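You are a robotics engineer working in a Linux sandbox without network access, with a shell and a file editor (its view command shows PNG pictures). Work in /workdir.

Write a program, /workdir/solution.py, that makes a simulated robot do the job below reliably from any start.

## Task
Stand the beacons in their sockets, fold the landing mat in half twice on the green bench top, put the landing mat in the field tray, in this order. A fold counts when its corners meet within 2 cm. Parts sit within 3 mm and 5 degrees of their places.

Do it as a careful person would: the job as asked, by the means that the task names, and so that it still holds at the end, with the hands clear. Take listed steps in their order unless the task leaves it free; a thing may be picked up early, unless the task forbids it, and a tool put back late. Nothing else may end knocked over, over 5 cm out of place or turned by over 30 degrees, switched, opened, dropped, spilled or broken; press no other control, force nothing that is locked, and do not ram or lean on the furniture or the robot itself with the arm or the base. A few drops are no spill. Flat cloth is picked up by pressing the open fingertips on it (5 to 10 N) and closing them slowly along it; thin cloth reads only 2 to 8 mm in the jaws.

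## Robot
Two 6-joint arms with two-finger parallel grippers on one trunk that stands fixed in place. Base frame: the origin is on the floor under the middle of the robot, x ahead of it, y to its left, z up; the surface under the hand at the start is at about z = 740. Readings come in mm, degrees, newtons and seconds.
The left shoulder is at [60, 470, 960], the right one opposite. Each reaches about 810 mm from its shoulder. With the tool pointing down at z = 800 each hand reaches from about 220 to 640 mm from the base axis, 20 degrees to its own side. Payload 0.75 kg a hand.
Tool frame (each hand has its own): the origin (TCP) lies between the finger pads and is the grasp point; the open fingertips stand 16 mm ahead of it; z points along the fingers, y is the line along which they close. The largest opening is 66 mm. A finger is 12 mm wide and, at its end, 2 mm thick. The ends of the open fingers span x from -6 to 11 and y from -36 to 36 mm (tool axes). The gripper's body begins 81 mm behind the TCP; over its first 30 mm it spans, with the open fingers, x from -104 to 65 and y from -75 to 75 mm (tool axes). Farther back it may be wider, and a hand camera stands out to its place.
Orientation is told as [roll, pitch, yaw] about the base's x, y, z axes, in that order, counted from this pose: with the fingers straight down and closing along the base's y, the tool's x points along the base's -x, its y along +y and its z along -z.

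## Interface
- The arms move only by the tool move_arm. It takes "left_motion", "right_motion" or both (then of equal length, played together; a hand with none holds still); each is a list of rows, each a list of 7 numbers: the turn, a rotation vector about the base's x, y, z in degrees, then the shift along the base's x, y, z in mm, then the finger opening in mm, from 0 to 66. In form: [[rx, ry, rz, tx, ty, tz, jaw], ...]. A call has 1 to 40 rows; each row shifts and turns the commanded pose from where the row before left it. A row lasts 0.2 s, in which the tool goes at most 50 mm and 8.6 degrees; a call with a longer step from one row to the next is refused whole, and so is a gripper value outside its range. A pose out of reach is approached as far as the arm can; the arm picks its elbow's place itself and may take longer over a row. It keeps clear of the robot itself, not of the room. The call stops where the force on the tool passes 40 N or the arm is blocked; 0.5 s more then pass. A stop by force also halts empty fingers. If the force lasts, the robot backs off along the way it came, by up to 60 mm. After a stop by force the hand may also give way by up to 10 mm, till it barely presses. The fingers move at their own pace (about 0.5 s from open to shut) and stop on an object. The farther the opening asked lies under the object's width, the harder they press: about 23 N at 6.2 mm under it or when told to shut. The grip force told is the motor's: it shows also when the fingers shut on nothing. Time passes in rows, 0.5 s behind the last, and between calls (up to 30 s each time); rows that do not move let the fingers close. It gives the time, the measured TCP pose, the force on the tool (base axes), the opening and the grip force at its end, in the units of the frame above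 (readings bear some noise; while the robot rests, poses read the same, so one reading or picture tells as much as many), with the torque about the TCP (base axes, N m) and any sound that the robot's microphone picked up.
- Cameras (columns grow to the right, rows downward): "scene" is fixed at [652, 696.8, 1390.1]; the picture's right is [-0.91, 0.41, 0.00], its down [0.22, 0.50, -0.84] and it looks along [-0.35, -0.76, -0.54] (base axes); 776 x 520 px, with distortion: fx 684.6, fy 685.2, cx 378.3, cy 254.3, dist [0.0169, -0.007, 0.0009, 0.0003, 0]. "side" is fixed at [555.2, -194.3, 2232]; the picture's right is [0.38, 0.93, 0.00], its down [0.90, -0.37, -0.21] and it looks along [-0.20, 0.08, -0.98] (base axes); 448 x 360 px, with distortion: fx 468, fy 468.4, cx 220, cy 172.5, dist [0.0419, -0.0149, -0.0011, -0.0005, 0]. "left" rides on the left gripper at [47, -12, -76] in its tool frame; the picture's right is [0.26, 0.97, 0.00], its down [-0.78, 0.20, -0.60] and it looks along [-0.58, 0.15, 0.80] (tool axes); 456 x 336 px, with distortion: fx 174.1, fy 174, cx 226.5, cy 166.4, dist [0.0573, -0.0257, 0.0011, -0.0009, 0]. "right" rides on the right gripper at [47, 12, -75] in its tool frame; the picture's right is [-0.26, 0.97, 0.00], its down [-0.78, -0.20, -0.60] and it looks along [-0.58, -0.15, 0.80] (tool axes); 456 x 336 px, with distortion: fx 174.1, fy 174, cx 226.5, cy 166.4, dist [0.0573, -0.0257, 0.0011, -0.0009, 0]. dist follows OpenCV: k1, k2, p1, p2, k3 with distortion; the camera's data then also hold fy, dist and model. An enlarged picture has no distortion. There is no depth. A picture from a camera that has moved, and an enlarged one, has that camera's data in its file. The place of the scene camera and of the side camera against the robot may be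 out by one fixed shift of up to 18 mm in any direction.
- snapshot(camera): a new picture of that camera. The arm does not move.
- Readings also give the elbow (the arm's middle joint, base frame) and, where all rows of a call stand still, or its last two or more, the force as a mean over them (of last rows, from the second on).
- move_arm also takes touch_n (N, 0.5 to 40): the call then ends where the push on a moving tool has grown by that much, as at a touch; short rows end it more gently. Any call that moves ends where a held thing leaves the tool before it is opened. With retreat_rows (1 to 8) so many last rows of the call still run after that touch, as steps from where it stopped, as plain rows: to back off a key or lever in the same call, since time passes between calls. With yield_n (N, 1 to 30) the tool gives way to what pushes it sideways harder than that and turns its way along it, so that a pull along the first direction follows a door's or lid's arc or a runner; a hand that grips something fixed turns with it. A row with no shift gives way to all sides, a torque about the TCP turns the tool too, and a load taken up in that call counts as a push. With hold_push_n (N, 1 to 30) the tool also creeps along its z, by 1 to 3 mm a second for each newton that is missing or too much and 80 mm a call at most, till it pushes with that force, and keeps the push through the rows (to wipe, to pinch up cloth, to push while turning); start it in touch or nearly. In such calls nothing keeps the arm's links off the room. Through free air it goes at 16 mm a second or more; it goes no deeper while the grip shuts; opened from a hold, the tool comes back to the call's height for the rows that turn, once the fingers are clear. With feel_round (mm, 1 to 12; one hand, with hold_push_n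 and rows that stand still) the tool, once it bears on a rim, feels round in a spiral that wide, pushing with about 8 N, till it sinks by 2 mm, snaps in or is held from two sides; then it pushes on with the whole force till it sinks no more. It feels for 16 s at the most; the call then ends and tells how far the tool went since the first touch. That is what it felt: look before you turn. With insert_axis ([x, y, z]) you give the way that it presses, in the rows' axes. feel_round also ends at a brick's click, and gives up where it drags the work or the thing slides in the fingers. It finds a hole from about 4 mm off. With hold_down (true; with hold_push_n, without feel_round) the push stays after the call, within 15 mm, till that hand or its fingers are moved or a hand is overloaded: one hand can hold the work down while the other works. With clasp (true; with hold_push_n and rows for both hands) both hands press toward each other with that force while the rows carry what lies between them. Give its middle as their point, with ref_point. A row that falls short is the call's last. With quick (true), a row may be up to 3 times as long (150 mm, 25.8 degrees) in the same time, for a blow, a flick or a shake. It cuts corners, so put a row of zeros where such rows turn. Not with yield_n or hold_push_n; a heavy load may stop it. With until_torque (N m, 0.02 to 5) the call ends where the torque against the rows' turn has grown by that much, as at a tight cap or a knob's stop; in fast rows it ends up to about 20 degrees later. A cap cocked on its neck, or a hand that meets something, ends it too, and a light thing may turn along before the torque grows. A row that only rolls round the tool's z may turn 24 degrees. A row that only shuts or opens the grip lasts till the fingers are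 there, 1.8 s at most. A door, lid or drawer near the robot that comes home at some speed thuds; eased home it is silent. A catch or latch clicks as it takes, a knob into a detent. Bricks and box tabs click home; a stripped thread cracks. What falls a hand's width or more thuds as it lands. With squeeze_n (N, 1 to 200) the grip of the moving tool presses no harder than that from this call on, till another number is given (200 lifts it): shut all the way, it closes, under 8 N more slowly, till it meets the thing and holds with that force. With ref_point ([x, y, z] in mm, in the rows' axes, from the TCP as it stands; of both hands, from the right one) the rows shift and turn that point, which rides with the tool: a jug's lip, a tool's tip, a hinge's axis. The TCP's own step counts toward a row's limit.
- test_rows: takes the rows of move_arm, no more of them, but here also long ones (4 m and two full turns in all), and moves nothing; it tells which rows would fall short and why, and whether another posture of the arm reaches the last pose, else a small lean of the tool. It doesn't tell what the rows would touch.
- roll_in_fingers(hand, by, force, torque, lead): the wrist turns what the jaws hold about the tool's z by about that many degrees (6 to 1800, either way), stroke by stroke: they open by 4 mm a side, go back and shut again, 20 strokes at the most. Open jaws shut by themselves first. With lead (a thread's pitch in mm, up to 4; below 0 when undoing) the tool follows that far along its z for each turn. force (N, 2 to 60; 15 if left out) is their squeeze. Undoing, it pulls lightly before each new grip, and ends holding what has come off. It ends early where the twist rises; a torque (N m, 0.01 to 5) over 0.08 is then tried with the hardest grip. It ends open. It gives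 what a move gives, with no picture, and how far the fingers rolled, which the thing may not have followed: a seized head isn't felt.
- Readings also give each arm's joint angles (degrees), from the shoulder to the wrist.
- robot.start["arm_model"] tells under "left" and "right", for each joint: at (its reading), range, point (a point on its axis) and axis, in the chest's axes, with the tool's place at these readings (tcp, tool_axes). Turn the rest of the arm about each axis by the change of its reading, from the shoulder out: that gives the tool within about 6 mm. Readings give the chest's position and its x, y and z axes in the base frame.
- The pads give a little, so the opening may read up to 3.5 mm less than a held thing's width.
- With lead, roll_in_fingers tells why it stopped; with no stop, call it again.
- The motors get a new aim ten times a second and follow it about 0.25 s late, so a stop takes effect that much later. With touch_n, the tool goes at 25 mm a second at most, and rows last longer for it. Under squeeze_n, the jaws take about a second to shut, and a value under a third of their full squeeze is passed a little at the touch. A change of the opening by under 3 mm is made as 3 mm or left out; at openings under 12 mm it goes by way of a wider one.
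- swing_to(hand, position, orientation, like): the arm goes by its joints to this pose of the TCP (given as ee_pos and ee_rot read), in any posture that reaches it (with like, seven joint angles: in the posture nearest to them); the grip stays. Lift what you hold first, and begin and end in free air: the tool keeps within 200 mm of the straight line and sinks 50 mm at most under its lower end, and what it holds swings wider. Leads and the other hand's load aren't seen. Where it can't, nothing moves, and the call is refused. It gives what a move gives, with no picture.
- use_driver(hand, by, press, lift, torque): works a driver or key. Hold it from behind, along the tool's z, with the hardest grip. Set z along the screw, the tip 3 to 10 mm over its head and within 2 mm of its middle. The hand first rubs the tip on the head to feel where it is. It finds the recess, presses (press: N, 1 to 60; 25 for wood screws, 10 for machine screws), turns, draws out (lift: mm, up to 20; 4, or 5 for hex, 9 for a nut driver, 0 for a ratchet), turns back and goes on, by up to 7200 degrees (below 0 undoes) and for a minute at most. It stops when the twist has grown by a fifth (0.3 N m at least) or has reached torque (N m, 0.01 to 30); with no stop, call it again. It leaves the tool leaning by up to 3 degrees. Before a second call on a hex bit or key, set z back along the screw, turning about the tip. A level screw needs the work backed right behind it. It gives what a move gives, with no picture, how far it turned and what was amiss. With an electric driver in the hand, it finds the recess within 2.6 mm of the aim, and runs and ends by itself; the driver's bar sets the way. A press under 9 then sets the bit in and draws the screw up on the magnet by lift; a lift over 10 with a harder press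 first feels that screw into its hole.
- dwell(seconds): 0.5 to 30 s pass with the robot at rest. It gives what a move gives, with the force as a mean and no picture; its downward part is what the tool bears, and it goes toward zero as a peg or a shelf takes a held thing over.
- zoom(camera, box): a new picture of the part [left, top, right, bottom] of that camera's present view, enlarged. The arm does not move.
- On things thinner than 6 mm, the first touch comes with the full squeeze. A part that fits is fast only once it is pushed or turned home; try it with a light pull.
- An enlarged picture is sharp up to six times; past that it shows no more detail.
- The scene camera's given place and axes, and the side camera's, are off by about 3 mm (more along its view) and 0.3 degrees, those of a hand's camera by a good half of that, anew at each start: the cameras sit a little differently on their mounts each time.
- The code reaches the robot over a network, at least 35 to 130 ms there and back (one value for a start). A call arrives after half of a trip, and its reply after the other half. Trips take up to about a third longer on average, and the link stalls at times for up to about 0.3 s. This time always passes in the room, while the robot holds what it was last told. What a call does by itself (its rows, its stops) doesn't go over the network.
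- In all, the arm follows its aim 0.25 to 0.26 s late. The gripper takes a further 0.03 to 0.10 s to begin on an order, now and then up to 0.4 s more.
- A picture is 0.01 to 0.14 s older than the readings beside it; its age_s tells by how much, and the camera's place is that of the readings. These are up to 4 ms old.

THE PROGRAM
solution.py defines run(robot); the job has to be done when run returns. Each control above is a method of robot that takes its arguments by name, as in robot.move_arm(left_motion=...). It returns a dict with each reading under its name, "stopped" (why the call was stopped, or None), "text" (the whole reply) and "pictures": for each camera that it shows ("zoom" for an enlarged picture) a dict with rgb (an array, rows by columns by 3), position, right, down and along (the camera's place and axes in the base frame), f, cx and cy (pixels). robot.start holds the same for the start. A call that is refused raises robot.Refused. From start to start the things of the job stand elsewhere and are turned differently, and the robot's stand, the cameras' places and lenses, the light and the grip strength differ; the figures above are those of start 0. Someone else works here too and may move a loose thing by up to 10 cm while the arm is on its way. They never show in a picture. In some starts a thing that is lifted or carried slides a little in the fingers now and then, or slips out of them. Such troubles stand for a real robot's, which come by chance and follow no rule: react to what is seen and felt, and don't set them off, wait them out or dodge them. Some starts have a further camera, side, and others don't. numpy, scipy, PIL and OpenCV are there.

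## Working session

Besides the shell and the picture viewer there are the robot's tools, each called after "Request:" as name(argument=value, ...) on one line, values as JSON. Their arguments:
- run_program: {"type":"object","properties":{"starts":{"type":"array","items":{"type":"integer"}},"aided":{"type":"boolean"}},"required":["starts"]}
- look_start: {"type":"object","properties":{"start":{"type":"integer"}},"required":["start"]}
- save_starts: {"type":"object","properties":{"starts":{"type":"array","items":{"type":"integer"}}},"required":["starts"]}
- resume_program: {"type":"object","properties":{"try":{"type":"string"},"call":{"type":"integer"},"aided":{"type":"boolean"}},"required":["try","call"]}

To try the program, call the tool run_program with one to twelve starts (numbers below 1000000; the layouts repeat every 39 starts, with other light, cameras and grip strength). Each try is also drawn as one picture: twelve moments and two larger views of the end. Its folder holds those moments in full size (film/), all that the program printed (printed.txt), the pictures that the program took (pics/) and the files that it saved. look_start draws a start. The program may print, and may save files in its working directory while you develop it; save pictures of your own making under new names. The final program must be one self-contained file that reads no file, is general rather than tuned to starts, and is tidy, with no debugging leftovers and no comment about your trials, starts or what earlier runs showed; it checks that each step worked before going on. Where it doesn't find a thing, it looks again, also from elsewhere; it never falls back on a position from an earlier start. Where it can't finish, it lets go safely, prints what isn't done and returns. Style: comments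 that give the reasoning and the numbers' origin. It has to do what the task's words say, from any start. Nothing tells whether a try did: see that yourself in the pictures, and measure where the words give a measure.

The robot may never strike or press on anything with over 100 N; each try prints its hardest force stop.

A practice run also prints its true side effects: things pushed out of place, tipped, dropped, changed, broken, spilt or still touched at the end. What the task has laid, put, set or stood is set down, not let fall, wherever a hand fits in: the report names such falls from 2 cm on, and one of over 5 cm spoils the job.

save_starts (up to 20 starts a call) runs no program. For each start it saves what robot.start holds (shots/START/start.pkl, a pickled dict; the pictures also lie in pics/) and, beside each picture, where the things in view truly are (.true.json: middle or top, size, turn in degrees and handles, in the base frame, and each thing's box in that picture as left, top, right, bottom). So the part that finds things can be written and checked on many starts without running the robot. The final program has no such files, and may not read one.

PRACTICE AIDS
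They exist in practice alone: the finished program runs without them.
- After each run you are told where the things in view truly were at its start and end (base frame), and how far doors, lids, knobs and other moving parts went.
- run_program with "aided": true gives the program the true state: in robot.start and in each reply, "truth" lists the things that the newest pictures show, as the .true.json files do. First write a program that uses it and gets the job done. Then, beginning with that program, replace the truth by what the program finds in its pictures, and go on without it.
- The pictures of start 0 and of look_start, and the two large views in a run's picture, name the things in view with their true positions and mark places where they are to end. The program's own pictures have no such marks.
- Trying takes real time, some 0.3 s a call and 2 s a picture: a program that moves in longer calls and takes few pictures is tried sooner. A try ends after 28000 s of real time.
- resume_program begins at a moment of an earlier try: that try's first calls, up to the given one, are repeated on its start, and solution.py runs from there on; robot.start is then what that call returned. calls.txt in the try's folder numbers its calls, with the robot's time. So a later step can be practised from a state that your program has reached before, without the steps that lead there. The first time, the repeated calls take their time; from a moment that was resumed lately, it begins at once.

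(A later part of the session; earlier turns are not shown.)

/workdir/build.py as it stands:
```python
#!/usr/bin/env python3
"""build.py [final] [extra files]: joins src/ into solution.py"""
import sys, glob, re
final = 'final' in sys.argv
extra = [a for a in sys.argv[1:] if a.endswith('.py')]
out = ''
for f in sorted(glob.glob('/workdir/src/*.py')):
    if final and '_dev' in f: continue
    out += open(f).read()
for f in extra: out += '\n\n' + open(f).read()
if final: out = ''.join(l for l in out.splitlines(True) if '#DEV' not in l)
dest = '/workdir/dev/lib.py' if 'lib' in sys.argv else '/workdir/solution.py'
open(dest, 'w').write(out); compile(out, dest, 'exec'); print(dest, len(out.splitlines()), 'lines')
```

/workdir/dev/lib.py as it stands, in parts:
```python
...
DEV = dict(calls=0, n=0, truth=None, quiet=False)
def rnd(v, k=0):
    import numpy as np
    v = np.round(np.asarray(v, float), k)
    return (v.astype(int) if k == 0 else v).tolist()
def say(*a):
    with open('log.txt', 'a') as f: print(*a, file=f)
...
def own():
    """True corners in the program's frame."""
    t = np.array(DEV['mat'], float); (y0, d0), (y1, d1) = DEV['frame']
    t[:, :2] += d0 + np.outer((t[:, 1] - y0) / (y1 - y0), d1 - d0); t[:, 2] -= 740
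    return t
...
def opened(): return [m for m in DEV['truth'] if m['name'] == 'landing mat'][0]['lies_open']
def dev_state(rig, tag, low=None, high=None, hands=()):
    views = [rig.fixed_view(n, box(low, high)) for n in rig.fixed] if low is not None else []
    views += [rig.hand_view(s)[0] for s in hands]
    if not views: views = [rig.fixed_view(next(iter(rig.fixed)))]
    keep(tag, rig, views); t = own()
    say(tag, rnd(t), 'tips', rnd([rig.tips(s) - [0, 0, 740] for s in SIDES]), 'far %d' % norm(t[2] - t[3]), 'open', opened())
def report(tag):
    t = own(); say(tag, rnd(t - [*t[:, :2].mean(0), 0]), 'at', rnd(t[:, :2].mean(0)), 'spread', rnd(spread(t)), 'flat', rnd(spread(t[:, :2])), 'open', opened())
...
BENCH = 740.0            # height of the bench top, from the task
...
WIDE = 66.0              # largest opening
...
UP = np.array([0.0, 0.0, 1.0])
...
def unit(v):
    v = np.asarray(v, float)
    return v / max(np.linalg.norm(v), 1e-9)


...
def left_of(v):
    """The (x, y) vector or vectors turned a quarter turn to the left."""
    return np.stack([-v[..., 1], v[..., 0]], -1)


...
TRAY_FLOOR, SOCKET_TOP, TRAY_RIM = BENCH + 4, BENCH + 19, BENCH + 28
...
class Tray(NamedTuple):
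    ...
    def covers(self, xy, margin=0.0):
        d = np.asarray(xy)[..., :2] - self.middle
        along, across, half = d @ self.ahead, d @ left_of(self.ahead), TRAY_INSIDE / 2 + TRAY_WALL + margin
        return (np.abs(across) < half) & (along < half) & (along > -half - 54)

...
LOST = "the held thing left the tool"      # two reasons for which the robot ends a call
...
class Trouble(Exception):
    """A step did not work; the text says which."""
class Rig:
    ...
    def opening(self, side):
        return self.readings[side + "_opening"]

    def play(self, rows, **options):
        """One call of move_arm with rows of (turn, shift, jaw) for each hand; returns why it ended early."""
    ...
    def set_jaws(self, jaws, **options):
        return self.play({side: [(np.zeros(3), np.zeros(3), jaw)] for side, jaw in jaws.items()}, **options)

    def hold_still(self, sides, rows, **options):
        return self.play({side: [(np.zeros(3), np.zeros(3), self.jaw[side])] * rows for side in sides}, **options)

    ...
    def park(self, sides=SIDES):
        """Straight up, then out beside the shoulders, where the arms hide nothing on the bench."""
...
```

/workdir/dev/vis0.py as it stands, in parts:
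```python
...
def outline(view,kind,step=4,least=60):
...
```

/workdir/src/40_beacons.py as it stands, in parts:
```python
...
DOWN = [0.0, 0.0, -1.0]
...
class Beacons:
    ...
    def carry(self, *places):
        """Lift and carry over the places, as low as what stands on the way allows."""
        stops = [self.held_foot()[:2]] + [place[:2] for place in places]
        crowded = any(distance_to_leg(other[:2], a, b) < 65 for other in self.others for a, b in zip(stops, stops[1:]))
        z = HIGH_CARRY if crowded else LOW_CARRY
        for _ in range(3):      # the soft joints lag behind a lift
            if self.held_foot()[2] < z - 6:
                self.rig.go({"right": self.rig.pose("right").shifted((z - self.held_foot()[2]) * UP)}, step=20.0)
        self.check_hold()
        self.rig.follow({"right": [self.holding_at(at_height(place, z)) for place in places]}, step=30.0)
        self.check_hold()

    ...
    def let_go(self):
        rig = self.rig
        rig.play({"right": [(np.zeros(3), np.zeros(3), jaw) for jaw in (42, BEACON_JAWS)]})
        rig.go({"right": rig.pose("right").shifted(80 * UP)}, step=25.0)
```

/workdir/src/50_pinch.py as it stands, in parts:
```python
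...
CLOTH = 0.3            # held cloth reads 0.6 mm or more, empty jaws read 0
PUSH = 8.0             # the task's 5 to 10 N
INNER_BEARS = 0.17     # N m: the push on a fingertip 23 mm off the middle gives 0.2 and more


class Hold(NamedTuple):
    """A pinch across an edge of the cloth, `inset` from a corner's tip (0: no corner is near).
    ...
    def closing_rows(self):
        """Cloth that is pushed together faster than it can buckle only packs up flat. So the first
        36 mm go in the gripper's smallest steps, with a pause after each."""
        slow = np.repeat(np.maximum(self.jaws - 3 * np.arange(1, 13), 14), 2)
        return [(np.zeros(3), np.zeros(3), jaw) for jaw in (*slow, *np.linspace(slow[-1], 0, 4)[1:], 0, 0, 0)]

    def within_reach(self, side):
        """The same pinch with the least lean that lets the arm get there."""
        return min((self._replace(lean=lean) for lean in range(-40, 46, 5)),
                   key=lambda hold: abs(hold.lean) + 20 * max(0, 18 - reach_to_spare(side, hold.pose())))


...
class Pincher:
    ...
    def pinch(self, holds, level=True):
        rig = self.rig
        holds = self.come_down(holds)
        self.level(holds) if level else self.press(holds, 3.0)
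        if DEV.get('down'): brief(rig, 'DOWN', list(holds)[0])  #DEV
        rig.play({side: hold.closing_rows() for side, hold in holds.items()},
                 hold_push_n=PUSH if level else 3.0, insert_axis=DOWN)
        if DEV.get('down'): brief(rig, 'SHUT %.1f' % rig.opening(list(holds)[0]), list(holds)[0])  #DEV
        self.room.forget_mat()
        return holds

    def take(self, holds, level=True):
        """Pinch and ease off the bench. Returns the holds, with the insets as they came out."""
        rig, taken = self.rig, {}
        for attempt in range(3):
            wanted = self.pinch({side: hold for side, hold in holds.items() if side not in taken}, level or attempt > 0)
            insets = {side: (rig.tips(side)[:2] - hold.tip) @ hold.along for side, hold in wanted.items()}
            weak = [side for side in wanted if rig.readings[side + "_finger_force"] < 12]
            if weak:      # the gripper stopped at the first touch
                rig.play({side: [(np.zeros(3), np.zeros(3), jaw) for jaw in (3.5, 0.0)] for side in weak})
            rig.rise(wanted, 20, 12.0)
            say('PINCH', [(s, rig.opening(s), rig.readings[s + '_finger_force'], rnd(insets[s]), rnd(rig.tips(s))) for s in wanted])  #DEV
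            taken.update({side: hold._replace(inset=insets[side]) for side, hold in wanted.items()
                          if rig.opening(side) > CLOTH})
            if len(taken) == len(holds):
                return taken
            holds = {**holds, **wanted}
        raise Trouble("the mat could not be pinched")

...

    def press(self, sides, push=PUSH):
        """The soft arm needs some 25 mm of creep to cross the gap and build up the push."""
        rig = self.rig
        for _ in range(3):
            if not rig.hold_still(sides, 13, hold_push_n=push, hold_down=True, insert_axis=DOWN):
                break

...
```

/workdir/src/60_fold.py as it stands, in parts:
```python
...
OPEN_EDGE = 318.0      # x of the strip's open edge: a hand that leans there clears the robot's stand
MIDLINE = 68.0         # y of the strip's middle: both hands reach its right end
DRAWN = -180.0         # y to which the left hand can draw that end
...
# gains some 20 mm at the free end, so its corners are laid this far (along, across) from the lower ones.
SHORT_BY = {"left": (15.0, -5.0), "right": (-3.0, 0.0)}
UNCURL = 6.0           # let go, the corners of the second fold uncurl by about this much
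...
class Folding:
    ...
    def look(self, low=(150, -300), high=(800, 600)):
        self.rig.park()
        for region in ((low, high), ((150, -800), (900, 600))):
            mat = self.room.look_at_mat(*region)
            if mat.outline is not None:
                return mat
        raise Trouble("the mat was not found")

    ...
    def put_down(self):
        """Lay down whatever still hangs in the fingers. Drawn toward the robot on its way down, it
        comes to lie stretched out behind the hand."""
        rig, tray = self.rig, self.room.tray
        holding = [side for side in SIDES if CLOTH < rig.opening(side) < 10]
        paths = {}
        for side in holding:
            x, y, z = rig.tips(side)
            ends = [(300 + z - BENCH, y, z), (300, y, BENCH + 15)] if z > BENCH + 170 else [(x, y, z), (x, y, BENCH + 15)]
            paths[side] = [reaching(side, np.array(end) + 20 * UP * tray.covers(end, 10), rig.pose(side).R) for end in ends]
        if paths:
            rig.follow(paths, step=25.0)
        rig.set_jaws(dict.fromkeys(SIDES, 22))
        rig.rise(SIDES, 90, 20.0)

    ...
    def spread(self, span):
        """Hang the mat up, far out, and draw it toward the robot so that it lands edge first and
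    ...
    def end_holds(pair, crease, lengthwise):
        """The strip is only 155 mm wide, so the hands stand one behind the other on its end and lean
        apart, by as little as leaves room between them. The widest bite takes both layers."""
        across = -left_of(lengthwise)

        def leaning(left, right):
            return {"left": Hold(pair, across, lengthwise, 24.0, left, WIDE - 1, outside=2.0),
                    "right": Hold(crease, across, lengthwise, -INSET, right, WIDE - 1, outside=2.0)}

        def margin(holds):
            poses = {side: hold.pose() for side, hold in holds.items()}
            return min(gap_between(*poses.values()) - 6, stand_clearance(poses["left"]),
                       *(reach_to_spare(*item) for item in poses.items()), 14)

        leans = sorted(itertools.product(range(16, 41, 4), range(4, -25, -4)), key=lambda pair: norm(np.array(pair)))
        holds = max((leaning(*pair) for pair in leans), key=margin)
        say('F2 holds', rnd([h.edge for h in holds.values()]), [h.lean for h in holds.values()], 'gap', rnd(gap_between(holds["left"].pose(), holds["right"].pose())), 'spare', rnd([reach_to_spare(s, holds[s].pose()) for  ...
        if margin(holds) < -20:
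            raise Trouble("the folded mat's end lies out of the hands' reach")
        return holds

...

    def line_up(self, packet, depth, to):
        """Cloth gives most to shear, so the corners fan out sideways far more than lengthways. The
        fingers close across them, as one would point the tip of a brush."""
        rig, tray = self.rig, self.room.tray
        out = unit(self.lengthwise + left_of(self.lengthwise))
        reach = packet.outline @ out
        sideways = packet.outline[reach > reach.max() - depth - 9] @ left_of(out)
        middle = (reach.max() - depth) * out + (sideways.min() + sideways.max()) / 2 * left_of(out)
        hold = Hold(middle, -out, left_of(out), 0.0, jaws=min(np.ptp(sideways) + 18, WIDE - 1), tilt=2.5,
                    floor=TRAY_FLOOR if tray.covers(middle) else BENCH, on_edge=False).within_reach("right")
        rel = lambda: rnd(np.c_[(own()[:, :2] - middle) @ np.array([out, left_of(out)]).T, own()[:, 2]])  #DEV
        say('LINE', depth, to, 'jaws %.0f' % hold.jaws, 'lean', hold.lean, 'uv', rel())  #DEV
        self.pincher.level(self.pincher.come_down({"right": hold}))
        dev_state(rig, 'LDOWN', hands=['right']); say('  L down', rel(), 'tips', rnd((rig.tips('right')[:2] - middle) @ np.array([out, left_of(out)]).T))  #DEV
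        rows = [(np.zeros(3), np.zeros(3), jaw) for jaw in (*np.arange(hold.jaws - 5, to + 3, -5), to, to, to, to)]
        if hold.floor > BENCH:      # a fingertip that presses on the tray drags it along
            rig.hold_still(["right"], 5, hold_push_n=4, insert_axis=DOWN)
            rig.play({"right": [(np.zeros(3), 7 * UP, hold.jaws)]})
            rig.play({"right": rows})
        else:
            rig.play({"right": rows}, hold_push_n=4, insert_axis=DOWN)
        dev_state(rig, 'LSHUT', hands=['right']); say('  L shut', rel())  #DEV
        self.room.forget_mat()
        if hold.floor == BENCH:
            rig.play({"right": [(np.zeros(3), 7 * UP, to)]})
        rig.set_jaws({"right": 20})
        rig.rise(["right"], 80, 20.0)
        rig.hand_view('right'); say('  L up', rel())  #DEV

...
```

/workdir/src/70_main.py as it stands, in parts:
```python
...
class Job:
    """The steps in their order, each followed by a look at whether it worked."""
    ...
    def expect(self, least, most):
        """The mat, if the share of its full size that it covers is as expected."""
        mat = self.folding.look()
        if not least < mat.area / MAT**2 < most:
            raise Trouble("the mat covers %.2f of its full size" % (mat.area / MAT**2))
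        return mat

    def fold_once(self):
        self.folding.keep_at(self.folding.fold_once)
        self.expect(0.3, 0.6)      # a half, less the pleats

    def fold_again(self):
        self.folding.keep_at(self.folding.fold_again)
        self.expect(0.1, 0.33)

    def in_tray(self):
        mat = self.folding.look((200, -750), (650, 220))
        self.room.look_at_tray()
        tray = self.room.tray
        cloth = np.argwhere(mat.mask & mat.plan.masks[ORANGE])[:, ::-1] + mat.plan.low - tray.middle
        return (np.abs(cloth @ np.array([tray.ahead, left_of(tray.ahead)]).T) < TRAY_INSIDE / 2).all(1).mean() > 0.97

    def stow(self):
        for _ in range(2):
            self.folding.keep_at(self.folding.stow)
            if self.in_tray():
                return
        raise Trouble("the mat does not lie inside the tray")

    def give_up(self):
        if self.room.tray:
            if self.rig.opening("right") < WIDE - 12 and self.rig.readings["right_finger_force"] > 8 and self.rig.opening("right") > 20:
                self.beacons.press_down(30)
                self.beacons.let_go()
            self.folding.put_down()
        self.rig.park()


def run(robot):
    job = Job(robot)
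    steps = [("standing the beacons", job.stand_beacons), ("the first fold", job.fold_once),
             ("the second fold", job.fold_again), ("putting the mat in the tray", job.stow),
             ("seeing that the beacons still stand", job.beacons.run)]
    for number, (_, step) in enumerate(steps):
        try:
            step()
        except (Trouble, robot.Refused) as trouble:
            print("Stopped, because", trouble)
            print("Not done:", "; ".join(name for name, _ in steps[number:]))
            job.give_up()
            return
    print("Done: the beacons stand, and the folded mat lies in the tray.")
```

View /workdir/view/a.png

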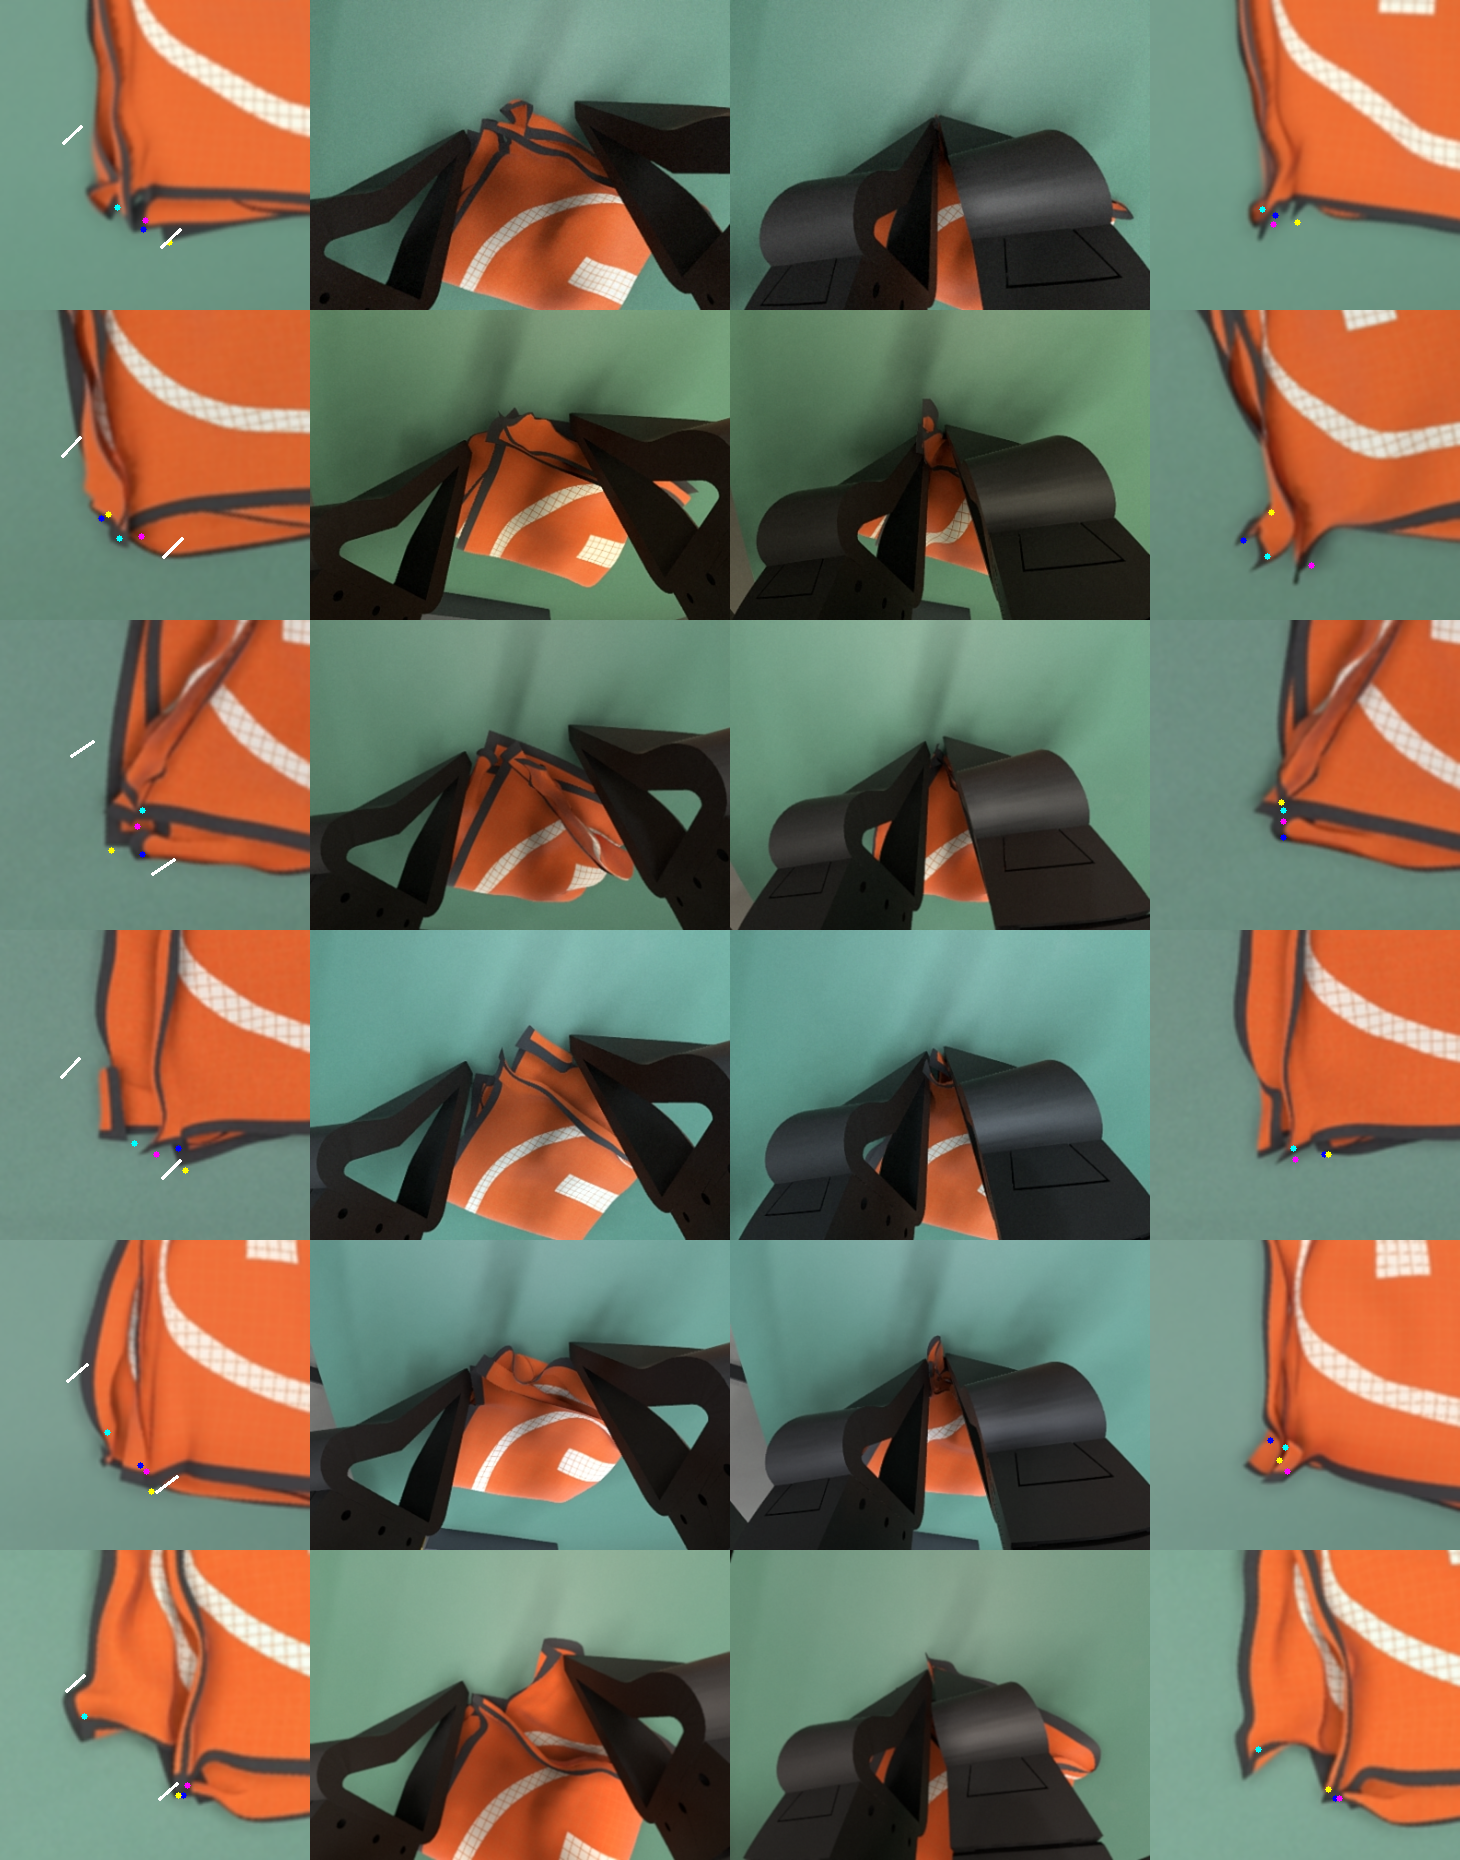

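```bash
cd /workdir && cp src/50_pinch.py dev/old_50_044.py && python3 - <<'E'
import re
def sub(f, a, b, n=1):
    s = open(f).read(); assert s.count(a) >= 1, (f, a); open(f, 'w').write(s.replace(a, b) if n == 0 else s.replace(a, b, n))
P='src/50_pinch.py'
sub(P, "np.maximum(self.jaws - 3 * np.arange(1, 13), 14), 2)", "np.maximum(self.jaws - 3 * np.arange(1, 13), min(14, self.jaws)), 2)")
sub(P, """        rig.play({side: hold.closing_rows() for side, hold in holds.items()},
                 hold_push_n=PUSH if level else 3.0, insert_axis=DOWN)
""", """        self.close(holds, PUSH if level else LIGHT)
""")
sub(P, "self.press(holds, 3.0)", "self.press(holds, LIGHT)")
sub(P, "PUSH = 8.0             # the task's 5 to 10 N\n", "PUSH = 8.0             # the task's 5 to 10 N\nLIGHT = 3.0            # enough for a thick crease, which stands up by itself\n")
sub(P, '''    def take(self, holds, level=True):''', '''    def close(self, holds, push):
        """Where a buckle gives way between the fingers, the robot takes that for a lost thing,
        ends the call and stops pushing. The push is then built up again and the closing goes on."""
        rig = self.rig
        for _ in range(4):
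            rows = {side: hold.closing_rows() for side, hold in holds.items()}
            if LOST not in (rig.play(rows, hold_push_n=push, insert_axis=DOWN) or ""):
                return
            say('  CLOSE again')  #DEV
            rig.jaw.update({side: min(rig.opening(side), WIDE) for side in holds})
            holds = {side: hold._replace(jaws=rig.jaw[side]) for side, hold in holds.items()}
            self.press(holds, push, 2)

    def take(self, holds, level=True):''')
sub(P, '''    def press(self, sides, push=PUSH):''', '''    def press(self, sides, push=PUSH, calls=3):''')
sub(P, '''        rig = self.rig
        for _ in range(3):
            if not rig.hold_still(sides, 13,''', '''        rig = self.rig
        for _ in range(calls):
            if not rig.hold_still(sides, 13,''')
sub(P, "self.press(holds, push, 2)", "self.press(holds, push)")
sub(P, "def press(self, sides, push=PUSH, calls=3):", "def press(self, sides, push=PUSH):")
sub(P, "for _ in range(calls):", "for _ in range(3):")
F='src/60_fold.py'
sub(F, "MIDLINE = 68.0 ", "MIDLINE = 84.0 ")
sub(F, '{"left": (15.0, -5.0), "right": (-3.0, 0.0)}', '{"left": (13.0, -4.0), "right": (-9.0, -5.0)}')
sub(F, "range(4, -25, -4)", "range(4, -13, -4)")
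sub(F, "def line_up(self, packet, depth, to):", "def line_up(self, packet):")
sub(F, '''        out = unit(self.lengthwise + left_of(self.lengthwise))
        reach = packet.outline @ out
        sideways = packet.outline[reach > reach.max() - depth - 9] @ left_of(out)
        middle = (reach.max() - depth) * out + (sideways.min() + sideways.max()) / 2 * left_of(out)
        hold = Hold(middle, -out, left_of(out), 0.0, jaws=min(np.ptp(sideways) + 18, WIDE - 1), tilt=2.5,
                    floor=TRAY_FLOOR if tray.covers(middle) else BENCH, on_edge=False).within_reach("right")
''', '''        out = unit(self.lengthwise + left_of(self.lengthwise))
        reach, in_tray = packet.outline @ out, tray.covers(packet.middle)
        depth, aside, to = (19, 2, 14) if in_tray else (15, 7, 14)
        depth += DEV.get('deeper', 0)  #DEV
        sideways = packet.outline[reach > reach.max() - depth - 9] @ left_of(out)
        middle = (reach.max() - depth) * out + ((sideways.min() + sideways.max()) / 2 + aside) * left_of(out)
        hold = Hold(middle, -out, left_of(out), 0.0, jaws=WIDE - 1, tilt=2.5,
                    floor=TRAY_FLOOR if in_tray else BENCH, on_edge=False).within_reach("right")
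''')
sub(F, "        if hold.floor > BENCH:      # a fingertip", "        if in_tray:      # a fingertip")
sub(F, "        if hold.floor == BENCH:\n", "        if not in_tray:\n")
sub(F, 'rig.set_jaws({"right": 20})', 'rig.set_jaws({"right": 26})')
M='src/70_main.py'
sub(M, '''        self.expect(0.3, 0.6)      # a half, less the pleats
''', '''        self.expect(0.3, 0.6)      # a half, less the pleats
        dev_state(self.rig, 'F1', (270, -140), (510, 290)); t = own(); say('FOLD1 err', rnd(t[0] - t[3]), rnd(t[1] - t[2]), 'open', opened())  #DEV
''')
sub(M, '''        self.expect(0.1, 0.33)
''', '''        packet = self.expect(0.1, 0.33)
        c = packet.middle; dev_state(self.rig, 'F2', c - 120, c + 120); report('F2='); say('  rel B', rnd(own() - [*DEV['B'], 0]))  #DEV
        if spread(own()) > 90: raise Trouble('lost layer')  #DEV
        self.folding.line_up(packet)
        self.rig.park(); dev_state(self.rig, 'L1', c - 120, c + 120); report('L1=')  #DEV
''')
sub(M, '''            if self.in_tray():
                return
''', '''            packet = self.folding.look((200, -750), (650, 220))
            if self.in_tray(packet):
                c = self.room.tray.middle; dev_state(self.rig, 'IN', c - 140, c + 140); report('IN=')  #DEV
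                self.folding.line_up(self.folding.look(packet.middle - 150, packet.middle + 150))
                self.rig.park(); dev_state(self.rig, 'L2', c - 140, c + 140); report('L2=')  #DEV
                return
''')
sub(M, '''    def in_tray(self):
        mat = self.folding.look((200, -750), (650, 220))
''', '''    def in_tray(self, mat):
''')
sub(M, '''            print("Stopped, because", trouble)
''', '''            print("Stopped, because", trouble)
            say('GAVE UP', trouble)  #DEV
''')
sub(M, '''        if self.room.tray:
            if self.rig.opening("right") < WIDE - 12 and self.rig.readings["right_finger_force"] > 8 and self.rig.opening("right") > 20:
''', '''        if self.room.tray:
            if self.rig.opening("right") < WIDE - 12 and self.rig.readings["right_finger_force"] > 8 and self.rig.opening("right") > 20:
''')
E
cat > dev/e33.py <<'E'
_run = run
def run(robot):
    DEV['quiet'] = True
    _run(robot)
E
./build.py dev/e33.py && cat dev/mock.py | head -60; cat src/40_beacons.py
```

```text
/workdir/solution.py 1874 lines
"""Dry run of the cloth code on an ideal robot with drawn pictures: catches typos only."""
import sys, os, pickle, numpy as np
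os.makedirs('/tmp/mock', exist_ok=True); os.chdir('/tmp/mock'); os.system('rm -f *')
exec(open('/workdir/solution.py').read())
st = pickle.load(open('/workdir/shots/1/start.pkl', 'rb'))
SH = dict(flat=[(301, 219), (331, -110), (660, -80), (630, 250)], strip=[(318, 235), (318, -100), (473, -100), (473, 235)], drag=[(318, 55), (318, -180), (473, -180), (473, 55)], packet=[(318, 55), (318, -100), (473, -100), (473, 55)])
class Fake:
    class Refused(Exception): pass
    def __init__(s):
        s.start = dict(st); s.r = {k: v for k, v in st.items() if k != 'pictures'}; s.shape = 'flat'; s.start['truth'] = s.truth(); s.tq = 0
        s.cam = {}
        for h in SIDES:
            p, R = s.pose(h); c = st['pictures'][h]
            s.cam[h] = R.T @ (np.array(c['position']) - p), np.array([c[k] for k in ('right', 'down', 'along')]) @ R
    def truth(s):
        q = SH[s.shape]; q = q if s.shape == 'flat' else [q[0], q[1], q[1], q[0]] if s.shape in ('strip', 'drag') else [q[0]] * 4
        return [dict(name='landing mat', own_corners=[[*p, 740] for p in q], top_z=750, lies_open=.5)]
    def pose(s, h): return np.array(s.r[h + '_ee_pos'], float), Rotation.from_euler('xyz', s.r[h + '_ee_rot'], degrees=True).as_matrix() @ FINGERS_DOWN
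    def move_arm(s, left_motion=None, right_motion=None, **o):
        assert left_motion is None or right_motion is None or len(left_motion) == len(right_motion)
        for h, rows in zip(SIDES, (left_motion, right_motion)):
            if rows is None: continue
            assert 1 <= len(rows) <= 40; p, R = s.pose(h)
            for r in rows:
                assert norm(r[:3]) <= 8.6 and norm(r[3:6]) <= 50 and 0 <= r[6] <= 66, r
                p = p + r[3:6]; R = turn(r[:3]) @ R
            if 'hold_push_n' in o: p[2] = 740 - 16 * R[2, 2]
            w = np.array(rows[0][:3]); s.r[h + '_torque'] = list(-0.4 * unit(w) * (R[:, 2] @ np.cross(unit(w), UP) < 0))
            s.r[h + '_ee_pos'] = list(p); s.r[h + '_ee_rot'] = list(Rotation.from_matrix(R @ FINGERS_DOWN).as_euler('xyz', degrees=True))
            s.r[h + '_opening'] = max(rows[-1][6], 1.7); s.r[h + '_finger_force'] = 16; n = len(rows)
        s.r['clock'] += 0.2 * n + 0.5
        if left_motion and right_motion and s.r['left_opening'] < 2:
            if s.shape == 'flat' and s.r['left_ee_pos'][2] > 1000: s.shape = 'strip'
        y = s.r['left_ee_pos'][1]
        if s.shape == 'strip' and s.r['left_opening'] < 2 and s.r['left_ee_pos'][1] < -150: s.shape = 'drag'
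        if s.shape == 'drag' and s.r['right_opening'] > 5: s.shape = 'packet'
        return dict(s.r, stopped=None, text='')
    def dwell(s, seconds): return dict(s.r, stopped=None, text='')
    def draw(s, c):
        v = View(c); w, h = v.size; u, t = np.meshgrid(np.arange(w * 1.), np.arange(h * 1.)); P = v.on_plane(np.c_[u.ravel(), t.ravel()])[:, :2]
        q = np.array(SH[s.shape], float); d = np.min([(P - a) @ left_of(unit(b - a)) for a, b in zip(q, np.roll(q, -1, 0))], 0)
        im = np.where((d > 8)[:, None], [230, 105, 50], np.where((d > 0)[:, None], [60, 60, 62], np.where((P[:, 1] < 530)[:, None], [90, 125, 108], [120, 110, 100])))
        return dict(c, rgb=im.reshape(h, w, 3).astype(np.uint8))
    def snapshot(s, camera):
        c = dict(st['pictures'][camera])
        if camera in SIDES:
            p, R = s.pose(camera); c['position'] = p + R @ s.cam[camera][0]; c['right'], c['down'], c['along'] = s.cam[camera][1] @ R.T
        return dict(pictures={camera: s.draw(c)}, truth=s.truth())
    def zoom(s, camera, box):
        c = dict(st['pictures'][camera]); k = c['rgb'].shape[1] / (box[2] - box[0]); c.update(f=c['f'] * k, fy=c['f'] * k, cx=(c['cx'] - box[0]) * k, cy=(c['cy'] - box[1]) * k, dist=[0] * 5)
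        return dict(pictures={'zoom': s.draw(c)}, truth=s.truth())
def survey(self): self.rig.park(); self.rig.fixed_view(self.main); self.tray = Tray(np.array([273., -445]), way(0))
Room.survey = survey; Job.expect = lambda s, a, b: None; Job.in_tray = lambda s: True; Room.look_at_tray = lambda self: None; Beacons.run = lambda self: None; Beacons.check = lambda self: None
if 'STARTS' in globals():
    for n in map(int, sys.argv[1:] or [0]):
        which = lambda robot: STARTS[n]; run(Fake())
else: run(Fake())


# ---------------------------------------------------------------- step 1: the beacons

BEACON_JAWS = 58.0     # 11 mm to spare each side, yet clear of a neighbour 70 mm away
SLIDE = 16.0           # a beacon that slides in the fingers catches again this much lower, by its round top
LOW_CARRY = TRAY_RIM + SLIDE + 3            # a carried foot clears the tray and the mat's ridge ...
HIGH_CARRY = BENCH + BEACON_HEIGHT + 22     # ... or also the standing beacons
RIGHTING_LEAN = -32.0  # a fallen beacon is taken at this lean and stands a quarter turn later: at
                       # both ends the hand's body clears the bench by 15 mm or more
DOWN = [0.0, 0.0, -1.0]


def distance_to_leg(point, a, b):
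    share = np.clip((point - a) @ (b - a) / max((b - a) @ (b - a), 1e-9), 0, 1)
    return norm(point - a - share * (b - a))


def beside_stand(pose):
    """The robot keeps its gripper up to 50 mm above its stand, so a low hand has to pass beside it."""
    return stand_clearance(pose.shifted(-50 * UP))


class Beacons:
    """Takes the beacons to their sockets with the right hand, which alone reaches the tray."""

    def __init__(self, rig, room):
        self.rig, self.room = rig, room
        self.grip = np.zeros(3)     # the held beacon's foot in tool axes
        self.lean = 0.0             # the hand's lean with that beacon upright
        self.width = 0.0            # the opening that goes with that grip
        self.unseen_slide = False
        self.others = []
        self.failed = []            # grasps (heading, lean) that the arm could not take up

    def free_sockets(self):
        return [socket for socket in self.room.tray.sockets
                if all(norm((foot - socket)[:2]) > 8 for foot in self.room.beacons)]

    def loose(self):
        return [foot for foot in self.room.beacons
                if all(norm((foot - socket)[:2]) > 8 for socket in self.room.tray.sockets)]

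    def run(self):
        rig, room = self.rig, self.room
        for _ in range(14):
            room.look_at_tray()
            room.look_at_beacons()
            if not self.free_sockets():
                return
            if not self.loose():
                raise Trouble("a beacon was not found")
            try:
                fallen = self.take(min(self.loose(), key=lambda p: norm(p[:2] - room.tray.origin)))
                if fallen:
                    self.pick_up(*fallen)
                elif abs(self.lean) > 20 or not self.seat():
                    self.set_aside()
            except Trouble as trouble:
                print("Trying again:", trouble)
                say("TROUBLE", trouble)  #DEV
            self.let_go()
            rig.park(["right"])
        raise Trouble("the beacons would not go into their sockets")

    def grasp_for(self, foot):
        """The most upright grasp within reach whose fingers keep clear of the other things."""
        def cost(heading, lean):
            pose = Pose(foot + GRIP_HEIGHT * UP, tool_axes(heading, lean))
            fingers = foot[:2] + np.outer([-42, -32, 32, 42], left_of(way(heading)))
            gap = min([norm(fingers - other[:2]).min() - BEACON_RADIUS for other in self.others] + [30.0])
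            return (2 * abs(lean) + 0.1 * abs(heading) + 3 * (30 - gap) + 50 * self.room.tray.covers(fingers, 4).any()
                    + 50 * max(0, 20 - reach_to_spare("right", pose)) + 50 * max(0, 12 - beside_stand(pose))
                    + 60 * sum(abs(heading - h) < 25 and abs(lean - l) < 12 for h, l in self.failed))
        return min(itertools.product(range(-60, 91, 15), range(-30, 46, 5)), key=lambda c: cost(*c))

    def take(self, foot):
        """Come down in stages and look at each: the beacon may be moved while the hand is on its
        way. If it turns out to have fallen over, tell how it lies instead of taking it."""
        rig, room = self.rig, self.room
        self.others = [other for other in room.beacons if other is not foot]
        heights, stage = (130.0, 50.0, 0.0), 0
        for _ in range(12):
            if stage == 0:
                heading, self.lean = self.grasp_for(foot)
                say('TAKE', rnd(foot), heading, self.lean)  #DEV
            goal = Pose(foot + (GRIP_HEIGHT + heights[stage]) * UP, tool_axes(heading, self.lean))
            if rig.go({"right": goal}, step=(48.0, 25.0, 12.0)[stage], jaws={"right": BEACON_JAWS}):
                raise Trouble("the hand met something on its way to a beacon")
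            if stage:
                rig.settle({"right": goal}, within=(3.0, 2.0)[stage - 1], degrees=1.0, tries=2)
            view, _ = rig.hand_view("right", room.marks)
            fallen = stage == 0 and find_lying(view, foot, room.tray)
            if fallen:
                return fallen
            before = foot
            fits = (fit_dome(view, guess, 3.0) for guess in [before] + find_domes(view))
            foot = next((fit for fit in fits if fit is not None and norm(fit - before) < 130
                         and all(norm(fit - other) > 25 for other in self.others)), None)
            if foot is None:
                raise Trouble("the beacon is no longer where it stood")
            off = rig.pose("right").R.T @ (foot + GRIP_HEIGHT * UP - rig.pose("right").p)
            if norm(foot - before) > (25, 10, 10)[stage]:
                rig.go({"right": rig.pose("right").shifted(max(heights[1] - heights[stage], 0) * UP)})
                stage = 0
            elif stage < 2:
                stage += 1
            elif (np.abs(off) < [3, 4, 3]).all():
                break
        else:
            self.failed.append((heading, self.lean))
            raise Trouble("the hand did not come to rest round the beacon")
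        self.shut_on(foot)
        return None

    def shut_on(self, foot):
        self.rig.play({"right": [(np.zeros(3), np.zeros(3), jaw) for jaw in (48, 42, 37, 25)]})
        pose = self.rig.pose("right")
        self.grip, self.width, self.unseen_slide = pose.R.T @ (foot - pose.p), self.rig.opening("right"), False
        self.check_hold()

    def pick_up(self, point, axis):
        """Stand a fallen beacon on the bench. If it lies awkwardly for that, only lay it down
        again where the next attempt will find it handy."""
        rig, room = self.rig, self.room
        spot = room.free_spot(room.tray.middle + [0, 200])
        off = wrap(heading_of(axis) - heading_of(point - SHOULDER["right"]))
        pose = Pose(point, tool_axes(heading_of(axis), RIGHTING_LEAN))
        handy = abs(off) < 115 and reach_to_spare("right", pose) > 15 and beside_stand(pose) > 10
        say('FALLEN', rnd(point), rnd(axis, 2), handy)  #DEV
        lean = RIGHTING_LEAN if handy else 0.0
        reverse = 180 * (not handy and abs(off) > 90)      # keeps the wrist off its end stop
        for height, step in ((70, 40.0), (35, 15.0), (3, 10.0)):
            goal = Pose(point + height * UP, reaching("right", point, tool_axes(heading_of(axis) + reverse, lean)).R)
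            if rig.go({"right": goal}, step=step, jaws={"right": BEACON_JAWS - 6}):
                break
            if height == 70:    # it may have rolled on
                point, axis = find_lying(rig.hand_view("right", room.marks)[0], point, room.tray) or (point, axis)
            else:
                rig.settle({"right": goal}, within=3.0, degrees=2.0, tries=2)
        self.shut_on(point - GRIP_HEIGHT * at_height(axis, 0))
        rig.lift(["right"], 85)
        self.check_hold()
        if handy:
            self.lean = 90 + RIGHTING_LEAN
            rig.go({"right": self.holding_at(at_height(spot, HIGH_CARRY))}, step=30.0)
            rig.go({"right": self.holding_at(spot + 14 * UP)}, step=12.0)
        else:
            R = tool_axes(heading_of(spot - SHOULDER["right"]) + 80 - reverse)
            rig.follow({"right": [Pose(at_height(spot, z), R) for z in (HIGH_CARRY + 25, BENCH + 34)]}, step=20.0)
        self.check_hold()
        self.press_down(14)

    def check_hold(self):
        """The opening is steady to 0.3 mm; it narrows by 2 mm when the beacon slides."""
        opening = self.rig.opening("right")
        if not -5 < opening - 2 * DOME_RADIUS < 2.5:      # wider, the tray's wall is caught too
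            raise Trouble("the beacon is not in the fingers")
        if opening < self.width - 1.2:
            self.grip = self.grip + SLIDE * tool_axes(0, self.lean).T @ DOWN
            self.width, self.unseen_slide = opening, True
            say('  SLID', opening)  #DEV

    def held_foot(self):
        pose = self.rig.pose("right")
        return pose.p + pose.R @ self.grip

    def holding_at(self, foot):
        """The pose that has the held beacon upright with its foot there."""
        R = tool_axes(heading_of(self.room.tray.ahead), self.lean)
        return Pose(foot - R @ self.grip, R)

    def carry(self, *places):
        """Lift and carry over the places, as low as what stands on the way allows."""
        stops = [self.held_foot()[:2]] + [place[:2] for place in places]
        crowded = any(distance_to_leg(other[:2], a, b) < 65 for other in self.others for a, b in zip(stops, stops[1:]))
        z = HIGH_CARRY if crowded else LOW_CARRY
        for _ in range(3):      # the soft joints lag behind a lift
            if self.held_foot()[2] < z - 6:
                self.rig.go({"right": self.rig.pose("right").shifted((z - self.held_foot()[2]) * UP)}, step=20.0)
        self.check_hold()
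        self.rig.follow({"right": [self.holding_at(at_height(place, z)) for place in places]}, step=30.0)
        self.check_hold()

    def look_at_load(self):
        """Find the held beacon anew (it may slide in the fingers); also tell whether the sockets
        are where they were."""
        self.check_hold()
        marks = self.room.marks
        view, fit = self.rig.hand_view("right", marks, self.held_foot() + BEACON)
        view.masks[AMBER] |= view.masks[YELLOW]      # the dome's rim mirrors the green bench
        fits = (fit_dome(view, self.held_foot() + off * UP, 3.0) for off in (0, -7, 7))
        foot = next((foot for foot in fits if foot is not None), None)
        if foot is not None:
            pose = self.rig.pose("right")
            self.grip, self.unseen_slide = pose.R.T @ (foot - pose.p), False
        say('  grip', rnd(self.grip, 1))  #DEV
        return fit is not None and fit.met[marks[:, 6] == YELLOW].sum() >= 15

    def seat(self):
        """Stand the held beacon in the farthest free socket; tells whether it went in."""
        rig, room = self.rig, self.room
        for _ in range(3):
            socket = self.free_sockets()[0]
            say('SEAT', rnd(socket, 1))  #DEV
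            self.carry(socket[:2] + 75 * room.tray.ahead, socket)
            if self.look_at_load():
                break
            rig.park(["right"])
            room.look_at_tray()
            room.look_at_beacons()
        else:
            return False
        aim = socket[:2]
        for attempt in range(4):
            if self.unseen_slide or (attempt and self.grip[2] > GRIP_HEIGHT + 7):      # held by its top, it pivots
                return False
            rig.settle({"right": self.holding_at(at_height(aim, TRAY_RIM + 18))}, within=3.0, degrees=1.0, tries=2)
            self.sink_to(aim)
            if self.held_foot()[2] > SOCKET_TOP - 2:      # on the rim
                self.look_at_load()
                aim = aim - 0.5 * np.clip((self.held_foot() - socket)[:2], -3, 3)
                say('  RIM', rnd(self.held_foot() - socket, 1))  #DEV
                if attempt < 2:
                    continue
                self.press_down(12, feel_round=3)
            for _ in range(2):
                if self.held_foot()[2] > TRAY_FLOOR + 2:
                    self.press_down(10)
            self.look_at_load()
            say('  SEATED?', rnd(self.held_foot() - socket, 1))  #DEV
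            if self.held_foot()[2] < TRAY_FLOOR + 5:
                return True
        return False

    def sink_to(self, aim):
        """The bore leaves 1 mm all round, but whenever the wrist reverses, its friction tilts the
        hand by a degree, 4 mm at the foot. So the hand only ever sinks, and steers as it does."""
        free = None
        for height in (17, 12, 8, 5, 2.5, -4, -9):
            if height in (12, 5, 2.5):
                self.look_at_load()
            foot = self.held_foot()
            drop = np.clip(foot[2] - SOCKET_TOP - height, 1.5, 12 if height > 0 else 6.5)
            sideways = np.clip(aim - foot[:2], -0.8 * drop, 0.8 * drop) * (height > -9)
            self.rig.play({"right": [(np.zeros(3), at_height(sideways, -drop), self.rig.jaw["right"])]})
            say('   foot', rnd(self.held_foot() - at_height(aim, SOCKET_TOP), 1))  #DEV
            force = self.rig.readings["right_force"][2]
            free = force if free is None else free
            if force > free + 14:      # more than the joints' friction: it bears on the ring
                break

    def press_down(self, rows, **options):
        self.rig.hold_still(["right"], rows, hold_push_n=7, insert_axis=DOWN, **options)

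    def set_aside(self):
        """Stand the held beacon on the bench near the tray, to take it again with a fresh, upright grip."""
        spot = self.room.free_spot(self.room.tray.middle + [0, 200])
        self.carry(spot)
        self.rig.go({"right": self.holding_at(spot + 10 * UP)}, step=12.0)
        self.press_down(14)

    def let_go(self):
        rig = self.rig
        rig.play({"right": [(np.zeros(3), np.zeros(3), jaw) for jaw in (42, BEACON_JAWS)]})
        rig.go({"right": rig.pose("right").shifted(80 * UP)}, step=25.0)
```

```bash
cd /workdir && python3 - <<'E'
def sub(f, a, b):
    s = open(f).read(); assert s.count(a) == 1, (f, a, s.count(a)); open(f, 'w').write(s.replace(a, b))
sub('src/70_main.py', "self.folding.line_up(self.folding.look(packet.middle - 150, packet.middle + 150))", "self.folding.line_up(packet)")
sub('src/60_fold.py', '''        rig, tray = self.rig, self.room.tray
        out = unit(self.lengthwise''', '''        rig, tray = self.rig, self.room.tray
        packet = self.look(packet.middle - 160, packet.middle + 160)
        out = unit(self.lengthwise''')
sub('dev/mock.py', "Job.expect = lambda s, a, b: None; Job.in_tray = lambda s: True", "Job.expect = lambda s, a, b: s.folding.look(); Job.in_tray = lambda s, m: True")
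E
./build.py dev/e33.py && time python3 dev/mock.py 2>&1 | tail -5; grep -E '^(FOLD1|F2|LINE|L[12]=|IN=|GAVE|TROUBLE)' /tmp/mock/log.txt | cut -c1-150
```

```text
/workdir/solution.py 1875 lines
Done: the beacons stand, and the folded mat lies in the tray.
FOLD1 err [0, 0, 0] [0, 0, 0] open 0.5
F2 holds [[343, -98], [460, -98]] [32, 0] gap 26 spare [15, 39] stand 53
F2 [[318, 54, 0], [318, 54, 0], [318, 54, 0], [318, 54, 0]] tips [[235, 625, 294], [235, -625, 294]] far 0 open 0.5
F2= [[0, 0, 0], [0, 0, 0], [0, 0, 0], [0, 0, 0]] at [318, 54] spread 0 flat 0 open 0.5
LINE 15 14 jaws 65 lean -5 uv [[16, -7, 0], [16, -7, 0], [16, -7, 0], [16, -7, 0]]
L1= [[0, 0, 0], [0, 0, 0], [0, 0, 0], [0, 0, 0]] at [318, 54] spread 0 flat 0 open 0.5
IN= [[0, 0, 0], [0, 0, 0], [0, 0, 0], [0, 0, 0]] at [318, 54] spread 0 flat 0 open 0.5
LINE 15 14 jaws 65 lean -5 uv [[16, -7, 0], [16, -7, 0], [16, -7, 0], [16, -7, 0]]
L2= [[0, 0, 0], [0, 0, 0], [0, 0, 0], [0, 0, 0]] at [318, 54] spread 0 flat 0 open 0.5
real	0m6.518s
user	0m11.329s
sys	0m0.344s
```

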